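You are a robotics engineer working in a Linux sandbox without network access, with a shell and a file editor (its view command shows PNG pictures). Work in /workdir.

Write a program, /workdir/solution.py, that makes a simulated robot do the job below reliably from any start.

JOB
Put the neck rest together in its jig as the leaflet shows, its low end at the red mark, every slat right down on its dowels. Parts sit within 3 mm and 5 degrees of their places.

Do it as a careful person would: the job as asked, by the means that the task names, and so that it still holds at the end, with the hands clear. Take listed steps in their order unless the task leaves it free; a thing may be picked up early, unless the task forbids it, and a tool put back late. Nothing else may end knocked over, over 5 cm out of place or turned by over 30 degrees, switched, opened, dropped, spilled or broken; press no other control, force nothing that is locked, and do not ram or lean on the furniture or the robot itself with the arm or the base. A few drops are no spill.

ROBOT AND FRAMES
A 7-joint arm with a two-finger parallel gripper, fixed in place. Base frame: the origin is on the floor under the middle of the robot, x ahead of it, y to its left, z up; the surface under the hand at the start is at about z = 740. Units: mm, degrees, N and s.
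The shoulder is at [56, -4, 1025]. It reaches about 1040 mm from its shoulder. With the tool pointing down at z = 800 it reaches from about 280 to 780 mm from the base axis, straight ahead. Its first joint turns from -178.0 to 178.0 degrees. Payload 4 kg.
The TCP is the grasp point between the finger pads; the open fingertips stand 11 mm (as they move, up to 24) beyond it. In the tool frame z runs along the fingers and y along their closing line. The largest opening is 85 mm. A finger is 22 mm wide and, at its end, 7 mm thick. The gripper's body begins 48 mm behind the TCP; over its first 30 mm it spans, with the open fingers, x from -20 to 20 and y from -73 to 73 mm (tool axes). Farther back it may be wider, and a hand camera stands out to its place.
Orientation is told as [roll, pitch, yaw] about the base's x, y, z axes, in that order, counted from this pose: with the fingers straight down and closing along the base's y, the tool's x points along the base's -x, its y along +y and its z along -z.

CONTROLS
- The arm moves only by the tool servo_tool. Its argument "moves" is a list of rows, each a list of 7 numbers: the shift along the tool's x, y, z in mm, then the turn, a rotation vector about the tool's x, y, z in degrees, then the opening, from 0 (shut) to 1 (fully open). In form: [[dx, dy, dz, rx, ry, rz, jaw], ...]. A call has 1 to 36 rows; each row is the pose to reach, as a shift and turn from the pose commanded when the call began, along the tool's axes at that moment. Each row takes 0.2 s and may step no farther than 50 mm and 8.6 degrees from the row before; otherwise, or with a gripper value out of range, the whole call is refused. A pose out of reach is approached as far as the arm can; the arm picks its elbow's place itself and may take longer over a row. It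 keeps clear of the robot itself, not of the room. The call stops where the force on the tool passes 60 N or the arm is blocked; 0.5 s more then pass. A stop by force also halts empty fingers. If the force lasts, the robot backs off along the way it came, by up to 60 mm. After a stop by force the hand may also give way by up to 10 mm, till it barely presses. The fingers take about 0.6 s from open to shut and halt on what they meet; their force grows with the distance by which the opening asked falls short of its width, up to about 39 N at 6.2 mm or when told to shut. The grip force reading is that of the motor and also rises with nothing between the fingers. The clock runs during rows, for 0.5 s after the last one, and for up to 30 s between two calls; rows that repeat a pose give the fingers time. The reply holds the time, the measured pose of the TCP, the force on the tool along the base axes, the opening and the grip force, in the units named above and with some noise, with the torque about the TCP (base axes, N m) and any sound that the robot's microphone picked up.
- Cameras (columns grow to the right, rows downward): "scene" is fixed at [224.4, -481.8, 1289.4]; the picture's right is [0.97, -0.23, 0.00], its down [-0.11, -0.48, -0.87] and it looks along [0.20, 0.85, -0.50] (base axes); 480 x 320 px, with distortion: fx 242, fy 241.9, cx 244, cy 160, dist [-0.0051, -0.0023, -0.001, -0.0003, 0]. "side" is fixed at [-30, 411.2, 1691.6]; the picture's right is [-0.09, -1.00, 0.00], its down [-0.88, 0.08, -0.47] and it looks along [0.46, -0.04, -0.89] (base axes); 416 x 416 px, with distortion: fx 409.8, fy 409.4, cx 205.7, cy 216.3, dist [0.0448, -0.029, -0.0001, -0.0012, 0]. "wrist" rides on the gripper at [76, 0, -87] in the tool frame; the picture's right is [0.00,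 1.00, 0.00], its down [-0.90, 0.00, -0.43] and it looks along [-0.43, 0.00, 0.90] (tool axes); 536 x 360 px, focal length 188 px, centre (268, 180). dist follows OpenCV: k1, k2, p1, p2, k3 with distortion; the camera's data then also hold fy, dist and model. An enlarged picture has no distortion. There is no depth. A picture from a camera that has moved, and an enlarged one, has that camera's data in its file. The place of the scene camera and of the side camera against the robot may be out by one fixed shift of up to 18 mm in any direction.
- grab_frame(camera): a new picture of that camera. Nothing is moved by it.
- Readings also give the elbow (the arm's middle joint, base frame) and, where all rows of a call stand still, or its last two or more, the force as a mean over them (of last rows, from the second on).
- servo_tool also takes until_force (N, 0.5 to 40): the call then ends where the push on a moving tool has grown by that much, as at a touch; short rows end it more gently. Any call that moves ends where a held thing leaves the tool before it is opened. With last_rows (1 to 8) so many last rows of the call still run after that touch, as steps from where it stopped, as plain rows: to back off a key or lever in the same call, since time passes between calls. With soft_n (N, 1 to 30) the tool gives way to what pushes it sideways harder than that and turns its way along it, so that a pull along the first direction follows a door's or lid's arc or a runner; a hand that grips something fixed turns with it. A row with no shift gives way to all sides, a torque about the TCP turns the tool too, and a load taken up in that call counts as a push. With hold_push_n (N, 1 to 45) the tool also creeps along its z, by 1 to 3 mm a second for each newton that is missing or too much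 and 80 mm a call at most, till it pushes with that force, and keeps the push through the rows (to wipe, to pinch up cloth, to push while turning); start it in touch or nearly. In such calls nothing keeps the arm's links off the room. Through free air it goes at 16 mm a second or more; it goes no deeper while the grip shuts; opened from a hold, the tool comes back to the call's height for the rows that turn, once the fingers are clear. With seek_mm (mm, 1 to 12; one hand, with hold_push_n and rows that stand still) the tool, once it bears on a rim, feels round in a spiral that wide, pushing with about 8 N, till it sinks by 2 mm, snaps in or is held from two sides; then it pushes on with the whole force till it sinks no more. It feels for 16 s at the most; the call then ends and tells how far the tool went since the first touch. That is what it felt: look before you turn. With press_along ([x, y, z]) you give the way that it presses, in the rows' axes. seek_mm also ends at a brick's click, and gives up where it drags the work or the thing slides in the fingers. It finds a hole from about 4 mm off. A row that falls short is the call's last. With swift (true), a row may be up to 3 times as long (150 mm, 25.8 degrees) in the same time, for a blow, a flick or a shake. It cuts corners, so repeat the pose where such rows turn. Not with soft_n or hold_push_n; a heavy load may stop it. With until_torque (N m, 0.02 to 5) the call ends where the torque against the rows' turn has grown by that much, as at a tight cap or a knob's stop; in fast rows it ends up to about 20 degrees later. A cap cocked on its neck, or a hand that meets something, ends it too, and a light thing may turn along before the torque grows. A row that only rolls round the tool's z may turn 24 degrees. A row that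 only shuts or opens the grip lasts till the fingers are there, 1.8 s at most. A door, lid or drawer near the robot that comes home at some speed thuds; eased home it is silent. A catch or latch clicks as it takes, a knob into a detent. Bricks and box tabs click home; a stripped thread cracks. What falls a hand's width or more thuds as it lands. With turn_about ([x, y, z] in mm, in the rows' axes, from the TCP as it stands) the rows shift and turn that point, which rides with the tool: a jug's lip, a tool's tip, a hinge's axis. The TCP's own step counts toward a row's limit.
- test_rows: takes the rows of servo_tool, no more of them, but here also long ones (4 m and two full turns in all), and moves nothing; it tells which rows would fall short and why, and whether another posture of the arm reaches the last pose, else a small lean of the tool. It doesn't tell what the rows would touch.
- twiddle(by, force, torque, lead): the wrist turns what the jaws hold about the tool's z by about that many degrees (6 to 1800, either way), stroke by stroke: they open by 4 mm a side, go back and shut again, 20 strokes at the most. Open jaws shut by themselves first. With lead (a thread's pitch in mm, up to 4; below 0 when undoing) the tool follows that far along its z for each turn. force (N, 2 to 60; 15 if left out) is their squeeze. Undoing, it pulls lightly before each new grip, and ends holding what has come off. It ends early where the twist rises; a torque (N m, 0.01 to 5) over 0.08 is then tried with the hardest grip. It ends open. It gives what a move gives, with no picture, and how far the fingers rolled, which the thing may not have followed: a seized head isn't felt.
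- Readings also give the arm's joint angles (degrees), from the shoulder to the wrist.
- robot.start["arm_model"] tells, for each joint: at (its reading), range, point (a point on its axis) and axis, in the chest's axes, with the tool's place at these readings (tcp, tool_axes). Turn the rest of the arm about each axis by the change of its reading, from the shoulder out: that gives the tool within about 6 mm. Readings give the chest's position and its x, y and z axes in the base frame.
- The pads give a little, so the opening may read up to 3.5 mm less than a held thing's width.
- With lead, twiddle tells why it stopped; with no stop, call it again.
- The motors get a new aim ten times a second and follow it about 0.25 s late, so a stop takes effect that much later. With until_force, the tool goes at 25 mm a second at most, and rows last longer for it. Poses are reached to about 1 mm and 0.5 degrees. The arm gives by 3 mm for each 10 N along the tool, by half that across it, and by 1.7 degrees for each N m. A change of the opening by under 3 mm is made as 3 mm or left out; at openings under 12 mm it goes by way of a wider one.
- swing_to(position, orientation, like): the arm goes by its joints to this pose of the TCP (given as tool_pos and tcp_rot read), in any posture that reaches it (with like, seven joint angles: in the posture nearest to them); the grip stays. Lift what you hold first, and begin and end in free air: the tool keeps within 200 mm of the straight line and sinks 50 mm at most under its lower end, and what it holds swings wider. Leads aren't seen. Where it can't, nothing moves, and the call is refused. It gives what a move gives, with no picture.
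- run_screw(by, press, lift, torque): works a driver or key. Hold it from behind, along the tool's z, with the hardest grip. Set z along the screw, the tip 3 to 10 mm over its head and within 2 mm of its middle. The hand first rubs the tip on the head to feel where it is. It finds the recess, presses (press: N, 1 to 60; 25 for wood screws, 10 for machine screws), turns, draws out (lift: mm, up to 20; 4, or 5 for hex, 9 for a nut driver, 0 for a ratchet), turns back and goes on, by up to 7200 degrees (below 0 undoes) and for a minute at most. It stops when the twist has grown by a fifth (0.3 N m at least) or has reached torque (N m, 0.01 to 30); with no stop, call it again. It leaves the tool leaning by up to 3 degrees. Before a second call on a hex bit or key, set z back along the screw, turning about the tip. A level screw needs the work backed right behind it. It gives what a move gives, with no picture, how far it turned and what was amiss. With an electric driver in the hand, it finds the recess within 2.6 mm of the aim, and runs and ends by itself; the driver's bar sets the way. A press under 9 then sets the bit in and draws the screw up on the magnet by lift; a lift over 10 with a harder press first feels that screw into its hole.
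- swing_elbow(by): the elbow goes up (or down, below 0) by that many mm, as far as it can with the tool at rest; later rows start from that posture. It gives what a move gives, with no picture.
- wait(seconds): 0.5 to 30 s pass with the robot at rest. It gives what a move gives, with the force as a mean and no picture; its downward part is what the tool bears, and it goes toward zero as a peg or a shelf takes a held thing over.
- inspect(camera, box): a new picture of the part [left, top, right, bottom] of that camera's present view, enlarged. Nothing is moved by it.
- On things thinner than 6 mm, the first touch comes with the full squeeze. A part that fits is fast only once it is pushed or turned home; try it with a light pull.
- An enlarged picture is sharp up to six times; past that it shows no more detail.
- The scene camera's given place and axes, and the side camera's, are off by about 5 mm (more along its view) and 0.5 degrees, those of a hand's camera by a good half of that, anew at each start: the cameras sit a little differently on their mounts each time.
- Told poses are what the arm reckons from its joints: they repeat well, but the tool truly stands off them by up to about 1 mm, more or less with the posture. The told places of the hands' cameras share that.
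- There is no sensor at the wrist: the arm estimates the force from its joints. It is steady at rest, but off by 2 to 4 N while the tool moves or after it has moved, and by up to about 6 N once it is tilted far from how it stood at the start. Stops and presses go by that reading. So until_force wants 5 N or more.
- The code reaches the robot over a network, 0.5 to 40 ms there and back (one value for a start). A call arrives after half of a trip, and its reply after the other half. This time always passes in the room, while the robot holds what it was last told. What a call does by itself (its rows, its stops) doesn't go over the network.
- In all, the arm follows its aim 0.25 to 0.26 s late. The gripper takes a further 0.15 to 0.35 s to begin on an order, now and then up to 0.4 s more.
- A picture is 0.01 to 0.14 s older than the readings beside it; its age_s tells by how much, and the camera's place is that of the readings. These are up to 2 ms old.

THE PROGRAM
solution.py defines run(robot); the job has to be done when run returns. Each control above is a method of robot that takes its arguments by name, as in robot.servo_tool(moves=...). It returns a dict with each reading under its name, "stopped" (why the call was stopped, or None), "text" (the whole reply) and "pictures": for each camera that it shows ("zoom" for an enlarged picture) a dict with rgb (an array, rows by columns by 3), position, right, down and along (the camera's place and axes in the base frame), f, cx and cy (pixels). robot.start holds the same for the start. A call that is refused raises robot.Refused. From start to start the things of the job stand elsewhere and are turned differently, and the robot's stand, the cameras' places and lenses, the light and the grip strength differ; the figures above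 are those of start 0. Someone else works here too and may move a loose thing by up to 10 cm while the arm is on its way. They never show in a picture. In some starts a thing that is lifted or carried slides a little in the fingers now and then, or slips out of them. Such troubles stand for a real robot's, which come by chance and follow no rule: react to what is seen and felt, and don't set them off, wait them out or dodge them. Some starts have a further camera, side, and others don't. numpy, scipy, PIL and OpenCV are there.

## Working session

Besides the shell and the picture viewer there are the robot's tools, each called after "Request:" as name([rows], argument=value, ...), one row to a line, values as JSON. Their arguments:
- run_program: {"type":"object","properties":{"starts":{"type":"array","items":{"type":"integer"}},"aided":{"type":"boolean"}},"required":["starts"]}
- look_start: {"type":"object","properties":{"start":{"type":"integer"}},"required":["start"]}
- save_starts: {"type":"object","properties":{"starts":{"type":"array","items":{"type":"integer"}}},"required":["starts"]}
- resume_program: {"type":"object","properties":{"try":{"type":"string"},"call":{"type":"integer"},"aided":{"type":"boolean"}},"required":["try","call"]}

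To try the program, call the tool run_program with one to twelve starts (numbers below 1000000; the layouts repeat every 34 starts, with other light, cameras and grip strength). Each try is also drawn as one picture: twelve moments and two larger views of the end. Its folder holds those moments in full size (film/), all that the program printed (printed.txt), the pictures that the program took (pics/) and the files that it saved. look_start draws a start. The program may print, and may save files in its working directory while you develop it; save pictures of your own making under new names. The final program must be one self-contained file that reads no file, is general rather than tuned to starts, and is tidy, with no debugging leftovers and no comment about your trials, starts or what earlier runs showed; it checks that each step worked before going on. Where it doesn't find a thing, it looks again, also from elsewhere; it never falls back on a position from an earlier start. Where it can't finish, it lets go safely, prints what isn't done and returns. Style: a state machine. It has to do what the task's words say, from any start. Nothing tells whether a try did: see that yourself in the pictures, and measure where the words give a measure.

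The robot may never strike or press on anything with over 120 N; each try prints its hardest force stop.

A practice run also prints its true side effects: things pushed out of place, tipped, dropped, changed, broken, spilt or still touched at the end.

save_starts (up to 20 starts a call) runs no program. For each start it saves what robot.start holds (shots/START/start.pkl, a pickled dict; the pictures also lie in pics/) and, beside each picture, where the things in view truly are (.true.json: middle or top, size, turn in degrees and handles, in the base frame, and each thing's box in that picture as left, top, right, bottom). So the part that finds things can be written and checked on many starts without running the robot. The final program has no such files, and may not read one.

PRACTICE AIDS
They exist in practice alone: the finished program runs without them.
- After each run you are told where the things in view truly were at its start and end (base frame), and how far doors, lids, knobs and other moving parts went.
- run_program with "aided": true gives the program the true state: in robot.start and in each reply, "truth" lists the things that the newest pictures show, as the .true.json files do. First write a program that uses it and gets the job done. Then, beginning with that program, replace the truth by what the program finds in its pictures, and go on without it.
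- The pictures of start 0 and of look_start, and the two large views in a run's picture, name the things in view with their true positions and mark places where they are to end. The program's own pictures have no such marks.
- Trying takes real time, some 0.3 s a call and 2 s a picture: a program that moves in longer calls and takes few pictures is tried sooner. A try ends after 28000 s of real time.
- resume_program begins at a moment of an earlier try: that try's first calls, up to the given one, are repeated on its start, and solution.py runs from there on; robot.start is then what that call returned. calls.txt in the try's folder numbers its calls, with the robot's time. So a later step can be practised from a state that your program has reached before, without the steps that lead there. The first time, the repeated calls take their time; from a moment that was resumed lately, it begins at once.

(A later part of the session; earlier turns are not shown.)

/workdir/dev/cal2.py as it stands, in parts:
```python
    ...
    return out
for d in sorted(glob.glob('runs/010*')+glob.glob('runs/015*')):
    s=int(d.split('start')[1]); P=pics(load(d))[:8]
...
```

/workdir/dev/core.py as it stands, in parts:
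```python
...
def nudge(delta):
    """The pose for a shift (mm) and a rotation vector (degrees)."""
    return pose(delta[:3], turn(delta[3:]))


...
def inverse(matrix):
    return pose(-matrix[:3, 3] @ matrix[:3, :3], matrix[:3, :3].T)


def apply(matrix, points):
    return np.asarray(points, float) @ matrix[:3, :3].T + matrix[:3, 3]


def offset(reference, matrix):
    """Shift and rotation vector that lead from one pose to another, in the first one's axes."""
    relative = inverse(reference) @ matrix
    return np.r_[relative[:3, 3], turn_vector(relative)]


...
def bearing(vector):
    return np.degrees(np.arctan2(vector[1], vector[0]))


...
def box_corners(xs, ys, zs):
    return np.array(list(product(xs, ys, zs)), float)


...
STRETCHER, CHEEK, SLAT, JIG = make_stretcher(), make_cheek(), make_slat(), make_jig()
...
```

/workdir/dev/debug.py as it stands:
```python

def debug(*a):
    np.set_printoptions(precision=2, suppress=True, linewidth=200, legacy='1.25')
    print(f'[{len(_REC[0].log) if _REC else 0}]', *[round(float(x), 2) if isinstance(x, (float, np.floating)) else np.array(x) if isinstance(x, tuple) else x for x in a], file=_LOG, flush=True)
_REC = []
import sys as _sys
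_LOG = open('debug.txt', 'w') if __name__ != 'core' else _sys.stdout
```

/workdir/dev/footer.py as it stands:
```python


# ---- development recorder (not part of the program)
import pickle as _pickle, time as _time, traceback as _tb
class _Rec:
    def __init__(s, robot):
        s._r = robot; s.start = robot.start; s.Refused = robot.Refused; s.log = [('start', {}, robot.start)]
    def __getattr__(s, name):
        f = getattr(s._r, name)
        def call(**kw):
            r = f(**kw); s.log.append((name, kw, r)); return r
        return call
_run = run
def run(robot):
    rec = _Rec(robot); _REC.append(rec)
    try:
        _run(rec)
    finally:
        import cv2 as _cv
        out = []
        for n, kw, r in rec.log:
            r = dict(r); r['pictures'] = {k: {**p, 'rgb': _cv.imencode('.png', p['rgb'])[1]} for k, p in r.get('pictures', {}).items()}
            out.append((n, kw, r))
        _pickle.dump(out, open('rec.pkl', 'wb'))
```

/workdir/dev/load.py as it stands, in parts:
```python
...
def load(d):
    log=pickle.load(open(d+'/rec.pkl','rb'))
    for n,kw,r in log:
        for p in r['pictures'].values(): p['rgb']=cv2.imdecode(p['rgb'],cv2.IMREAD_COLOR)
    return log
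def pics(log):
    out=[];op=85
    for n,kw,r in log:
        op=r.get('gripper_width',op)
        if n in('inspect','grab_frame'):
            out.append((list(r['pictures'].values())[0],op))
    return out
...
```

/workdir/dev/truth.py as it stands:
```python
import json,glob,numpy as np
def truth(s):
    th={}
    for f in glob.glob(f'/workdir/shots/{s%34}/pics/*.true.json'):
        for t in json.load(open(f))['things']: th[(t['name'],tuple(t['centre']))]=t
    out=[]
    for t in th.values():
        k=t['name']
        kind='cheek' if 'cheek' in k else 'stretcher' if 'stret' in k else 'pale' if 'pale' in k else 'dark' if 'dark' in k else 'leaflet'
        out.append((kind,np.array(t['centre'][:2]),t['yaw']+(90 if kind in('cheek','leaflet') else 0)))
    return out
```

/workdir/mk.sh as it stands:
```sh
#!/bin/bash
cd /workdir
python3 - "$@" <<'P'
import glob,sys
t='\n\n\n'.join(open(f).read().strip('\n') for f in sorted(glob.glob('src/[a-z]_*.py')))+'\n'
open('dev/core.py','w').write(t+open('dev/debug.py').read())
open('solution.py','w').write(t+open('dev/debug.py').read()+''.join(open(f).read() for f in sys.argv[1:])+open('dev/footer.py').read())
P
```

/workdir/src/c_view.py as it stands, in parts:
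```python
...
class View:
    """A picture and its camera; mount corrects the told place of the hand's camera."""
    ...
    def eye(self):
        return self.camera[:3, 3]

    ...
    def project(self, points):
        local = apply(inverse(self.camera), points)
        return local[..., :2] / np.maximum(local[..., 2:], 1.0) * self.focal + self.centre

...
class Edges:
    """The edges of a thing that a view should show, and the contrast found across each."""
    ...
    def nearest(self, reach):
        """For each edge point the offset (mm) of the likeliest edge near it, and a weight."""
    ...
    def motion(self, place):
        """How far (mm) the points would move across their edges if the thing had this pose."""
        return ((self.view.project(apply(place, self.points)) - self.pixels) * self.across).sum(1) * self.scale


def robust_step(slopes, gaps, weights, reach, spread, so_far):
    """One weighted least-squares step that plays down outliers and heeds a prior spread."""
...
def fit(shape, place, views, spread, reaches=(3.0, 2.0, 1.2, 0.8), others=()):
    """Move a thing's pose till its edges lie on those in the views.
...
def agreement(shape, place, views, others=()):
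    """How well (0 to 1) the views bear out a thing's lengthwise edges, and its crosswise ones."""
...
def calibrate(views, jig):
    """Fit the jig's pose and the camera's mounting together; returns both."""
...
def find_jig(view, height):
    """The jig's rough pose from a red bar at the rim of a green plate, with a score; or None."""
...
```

View /workdir/view/a.png

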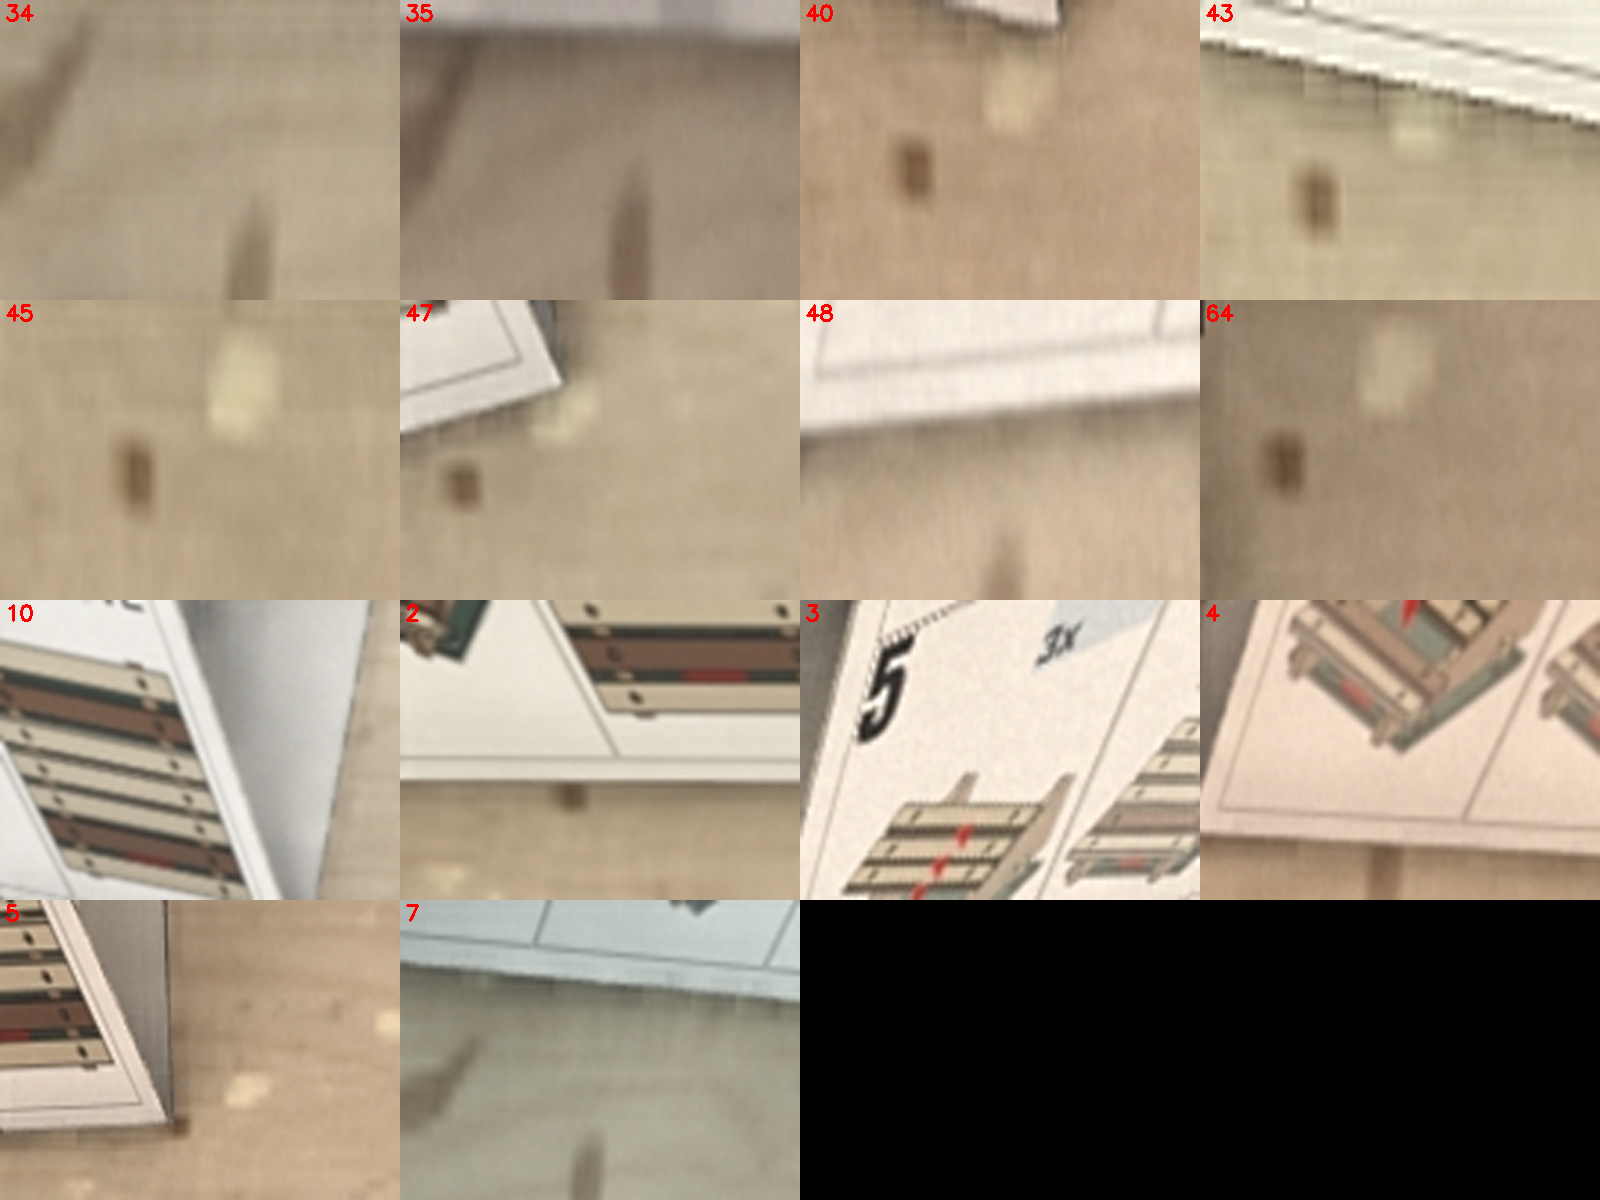

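```bash
cd /workdir && cat > dev/leaf.py <<'P'
from load import *
out=[]
for d in sorted(glob.glob('runs/010*')+glob.glob('runs/015*')):
    s=int(d.split('start')[1]); P=pics(load(d))
    vs=[View(p,np.eye(4),o) for p,o in P[:13]]
    j0=find_jig(vs[0],752.)[0]
    best=None
    for v in vs:
        pts=apply(j0,box_corners((230,300),(-200,200),(0,200)))
        if apply(inverse(v.camera),pts)[:,2].min()<30: continue
        px=v.project(pts); H,W=v.open.shape
        q=np.clip(px,0,(W,H)); 
        inside=np.ptp(q,axis=0).prod()/np.ptp(px,axis=0).prod()
        a=np.ptp(q,axis=0).prod()*inside**4
        if best is None or a>best[0]: best=(a,v,q)
    a,v,px=best
    x0,y0=np.maximum(px.min(0)-25,0).astype(int); x1,y1=(px.max(0)+25).astype(int)
    c=(v.levels-20).astype(np.uint8)[y0:y1,x0:x1,::-1]
    c=cv2.resize(c,(400,260),interpolation=cv2.INTER_CUBIC); cv2.putText(c,str(s),(5,20),0,0.7,(0,0,255),2); out.append(c)
out+=[out[0]*0]*(-len(out)%4)
cv2.imwrite('view/a.png',np.vstack([np.hstack(out[i:i+4]) for i in range(0,len(out),4)]))
P
python3 dev/leaf.py
```

```text
(no output)
```

View /workdir/view/a.png

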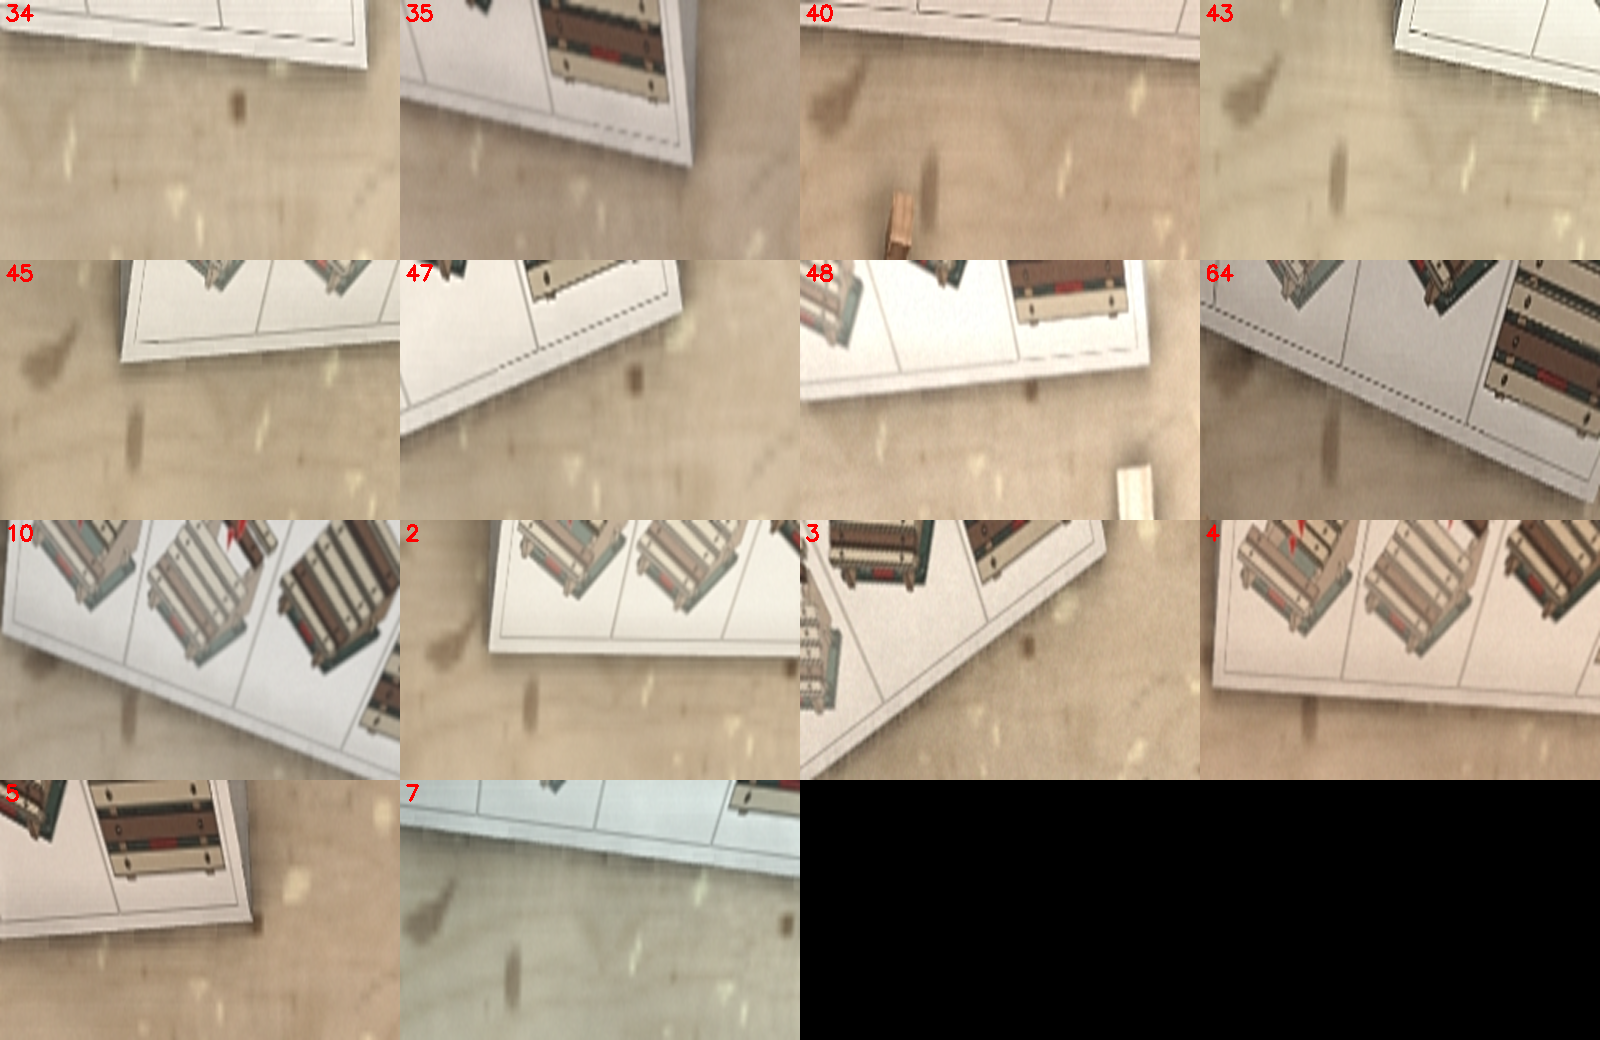

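```bash
cd /workdir && ./mk.sh && cat > dev/cal3.py <<'P'
from load import *
import time
def calib2(views, jig, rot, slack):
    n=len(views)
    spread = np.r_[3,3,4,rot,rot,rot,50,50,50,0,0,20.0, np.tile(slack,n)]
    delta = np.zeros(len(spread))
    def arrange(values):
        for k,view in enumerate(views):
            view.mount = nudge(values[:6]+values[12+6*k:18+6*k])
        return jig @ nudge(values[6:12])
    for reach in (10.0, 7.0, 5.0, 3.5, 2.5, 1.8, 1.5, 1.5):
        edges = [Edges(view, JIG, arrange(delta), 1.5 * reach) for view in views]
        gaps, weights = np.hstack([e.nearest(reach) for e in edges])
        s = np.array([np.hstack([e.motion(arrange(delta + 0.01 * axis)) for e in edges]) for axis in np.eye(len(spread))[:12]]).T / 0.01
        own=np.repeat(np.arange(n),[e.count for e in edges])
        slopes=np.hstack([s]+[s[:,:6]*(own==k)[:,None] for k in range(n)])
        delta += robust_step(slopes, gaps, weights/4, reach, spread, delta)
    return arrange(delta), nudge(delta[:6]), delta[12:].reshape(-1,6).std(0)
for d in sorted(glob.glob('runs/010*')+glob.glob('runs/015*')):
    s=int(d.split('start')[1]); P=pics(load(d))[:8]
    vs=[View(p,np.eye(4),o) for p,o in P]
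    j0=find_jig(vs[0],752.)[0]
    j1=fit(JIG,j0,vs[:1],(20,20,0,0,0,8),(20,14,10,6,4))
    jig,m=calibrate(vs,j1)
    print(s,'old',jig[:3,3],round(bearing(jig[:3,0]),2),offset(np.eye(4),m),np.array(agreement(JIG,jig,vs)))
    t=time.time()
    jig,m,sd=calib2(vs,j1,0.25,(0.5,0.5,0.5,0.08,0.08,0.08))
    print('    new',jig[:3,3],round(bearing(jig[:3,0]),2),offset(np.eye(4),m),np.array(agreement(JIG,jig,vs)),sd,round(time.time()-t,1))
P
python3 dev/cal3.py
```

```text
34 old [512.3  299.92 752.54] 44.91 [-0.55  1.6  -0.01 -0.24  0.08  0.09] [0.7  0.68]
    new [512.34 299.86 752.58] 44.99 [-0.43  1.72 -0.04 -0.22  0.09  0.02] [0.7  0.69] [0.05 0.05 0.09 0.01 0.01 0.01] 0.2
35 old [525.25 199.75 752.15] 0.08 [-4.51 -1.2   9.01 -0.14  0.05 -0.51] [0.62 0.64]
    new [525.29 199.73 752.48] -0.28 [-4.52 -1.01  8.72 -0.12 -0.06 -0.16] [0.62 0.64] [0.07 0.07 0.09 0.01 0.01 0.01] 0.2
40 old [548.1  335.1  752.44] 44.88 [-0.43  0.92 -6.36 -0.09 -0.02 -0.02] [0.68 0.68]
    new [548.18 335.13 752.21] 44.88 [-0.62  0.89 -6.14 -0.08  0.01 -0.01] [0.69 0.69] [0.06 0.09 0.13 0.01 0.01 0.01] 0.2
43 old [406.14 406.78 752.37] 45.52 [-1.88  0.67  2.03  0.28  0.28 -0.22] [0.69 0.68]
    new [406.17 406.77 752.45] 45.2 [-1.62  0.22  1.89  0.19  0.13  0.07] [0.69 0.69] [0.12 0.03 0.09 0.   0.02 0.01] 0.2
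45 old [547.84 336.21 752.14] 44.91 [-1.84  1.11 -2.87 -0.28 -0.04  0.35] [0.67 0.68]
    new [547.9  336.23 752.02] 45.16 [-1.59  1.27 -2.73 -0.24 -0.    0.11] [0.67 0.69] [0.05 0.06 0.08 0.01 0.01 0.01] 0.2
47 old [407.04 406.48 753.24] 44.89 [2.48 0.21 2.05 0.21 0.08 0.06] [0.67 0.67]
    new [407.07 406.49 753.25] 44.92 [ 2.43 -0.19  1.85  0.13  0.09  0.03] [0.68 0.68] [0.07 0.1  0.12 0.02 0.01 0.01] 0.2
48 old [ 475.05 -100.51  751.92] -0.17 [-0.7  -0.49  5.58 -0.05  0.02  0.24] [0.63 0.64]
    new [ 475.01 -100.43  752.28] 0.03 [-0.57 -0.31  5.27 -0.04  0.05  0.05] [0.64 0.65] [0.05 0.07 0.13 0.01 0.01 0.01] 0.2
64 old [406.49 336.32 751.88] 44.5 [-2.19 -1.07  0.01  0.02  0.04  0.29] [0.7  0.65]
    new [406.41 336.34 752.24] 44.8 [-1.74 -1.07 -0.43 -0.01  0.03  0.  ] [0.71 0.67] [0.1  0.09 0.16 0.01 0.01 0.01] 0.2
10 old [ 474.13 -149.91  754.25] 0.75 [ 0.2   0.34 -3.56  0.11  0.22 -0.97] [0.58 0.62]
    new [ 474.22 -149.89  753.75] -0.2 [-0.41 -0.29 -3.16  0.03  0.05 -0.04] [0.61 0.64] [0.14 0.15 0.17 0.02 0.02 0.02] 0.2
2 old [407.03 336.6  751.9 ] 45.3 [ 0.47  0.89 -0.02  0.16  0.31 -0.36] [0.64 0.65]
    new [407.05 336.57 751.95] 44.91 [ 0.75  0.66 -0.15  0.11  0.14 -0.  ] [0.66 0.66] [0.06 0.06 0.14 0.01 0.01 0.01] 0.2
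3 old [476.62 335.96 752.36] 44.88 [-1.8  -0.22  3.66  0.09  0.15  0.11] [0.66 0.67]
    new [476.61 336.02 752.56] 44.98 [-1.3  -0.5   3.31  0.03  0.09  0.  ] [0.67 0.67] [0.08 0.06 0.13 0.01 0.01 0.01] 0.2
4 old [441.67 371.71 752.42] 44.87 [ 3.59  2.76 -0.26 -0.29  0.05  0.18] [0.67 0.66]
    new [441.68 371.67 752.35] 45.02 [ 3.64  2.81 -0.19 -0.27  0.09  0.04] [0.67 0.66] [0.04 0.05 0.1  0.01 0.   0.01] 0.2
5 old [ 474.48 -149.23  752.71] -0.05 [-2.12  1.41  7.67  0.22  0.04  0.04] [0.69 0.66]
    new [ 474.54 -149.28  753.11] -0.01 [-1.95  1.11  7.13  0.14  0.03  0.  ] [0.7  0.66] [0.04 0.05 0.1  0.01 0.01 0.01] 0.2
7 old [474.25   0.85 752.62] -0.49 [ 1.53  1.93 -0.57 -0.14 -0.06  0.67] [0.67 0.64]
    new [474.27   0.81 752.55] 0.13 [ 1.3   2.08 -0.58 -0.1   0.17  0.09] [0.69 0.65] [0.09 0.08 0.09 0.01 0.01 0.01] 0.2
```

```bash
cd /workdir && cat > dev/t3.py <<'P'
from load import *
out=[]
for d in sorted(glob.glob('runs/01[1-5]*')+glob.glob('runs/00[5-7]*')):
    try: log=load(d)
    except Exception as e: continue
    op=85;gf=0
    for i,(n,kw,r) in enumerate(log):
        op=r.get('gripper_width',op); gf=r.get('grasp_force',gf)
        if n=='grab_frame' and kw['camera']=='wrist' and gf>20 and op>10:
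            print(d,i+1,op); out.append(r['pictures']['wrist']['rgb'][...,::-1])
        if n=='inspect' and i<30 and d.endswith('015_start4'): print(kw,r['pictures']['zoom']['rgb'].shape)
out=out[:6]; out+=[out[0]*0]*(-len(out)%2)
cv2.imwrite('view/a.png',np.vstack([np.hstack(out[i:i+2]) for i in range(0,len(out),2)]))
P
python3 dev/t3.py
```

```text
runs/011_start5 38 16.1
runs/011_start5 40 16.1
runs/011_start5 46 16.1
runs/011_start5 48 16.1
runs/015_start10 41 16.0
runs/015_start2 40 16.0
runs/015_start3 43 16.0
{'camera': 'wrist', 'box': [140, 37, 395, 209]} (360, 536, 3)
{'camera': 'wrist', 'box': [115, 6, 428, 216]} (360, 536, 3)
{'camera': 'wrist', 'box': [127, 0, 449, 216]} (360, 536, 3)
{'camera': 'wrist', 'box': [132, 11, 401, 191]} (360, 536, 3)
{'camera': 'wrist', 'box': [87, 0, 409, 216]} (360, 536, 3)
{'camera': 'wrist', 'box': [107, 5, 421, 216]} (360, 536, 3)
{'camera': 'wrist', 'box': [107, 0, 428, 215]} (360, 536, 3)
{'camera': 'wrist', 'box': [107, 0, 428, 216]} (360, 536, 3)
{'camera': 'wrist', 'box': [107, 0, 429, 216]} (360, 536, 3)
{'camera': 'wrist', 'box': [106, 0, 428, 216]} (360, 536, 3)
{'camera': 'wrist', 'box': [106, 0, 428, 216]} (360, 536, 3)
{'camera': 'wrist', 'box': [159, 69, 377, 216]} (360, 536, 3)
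runs/015_start5 58 16.1
```

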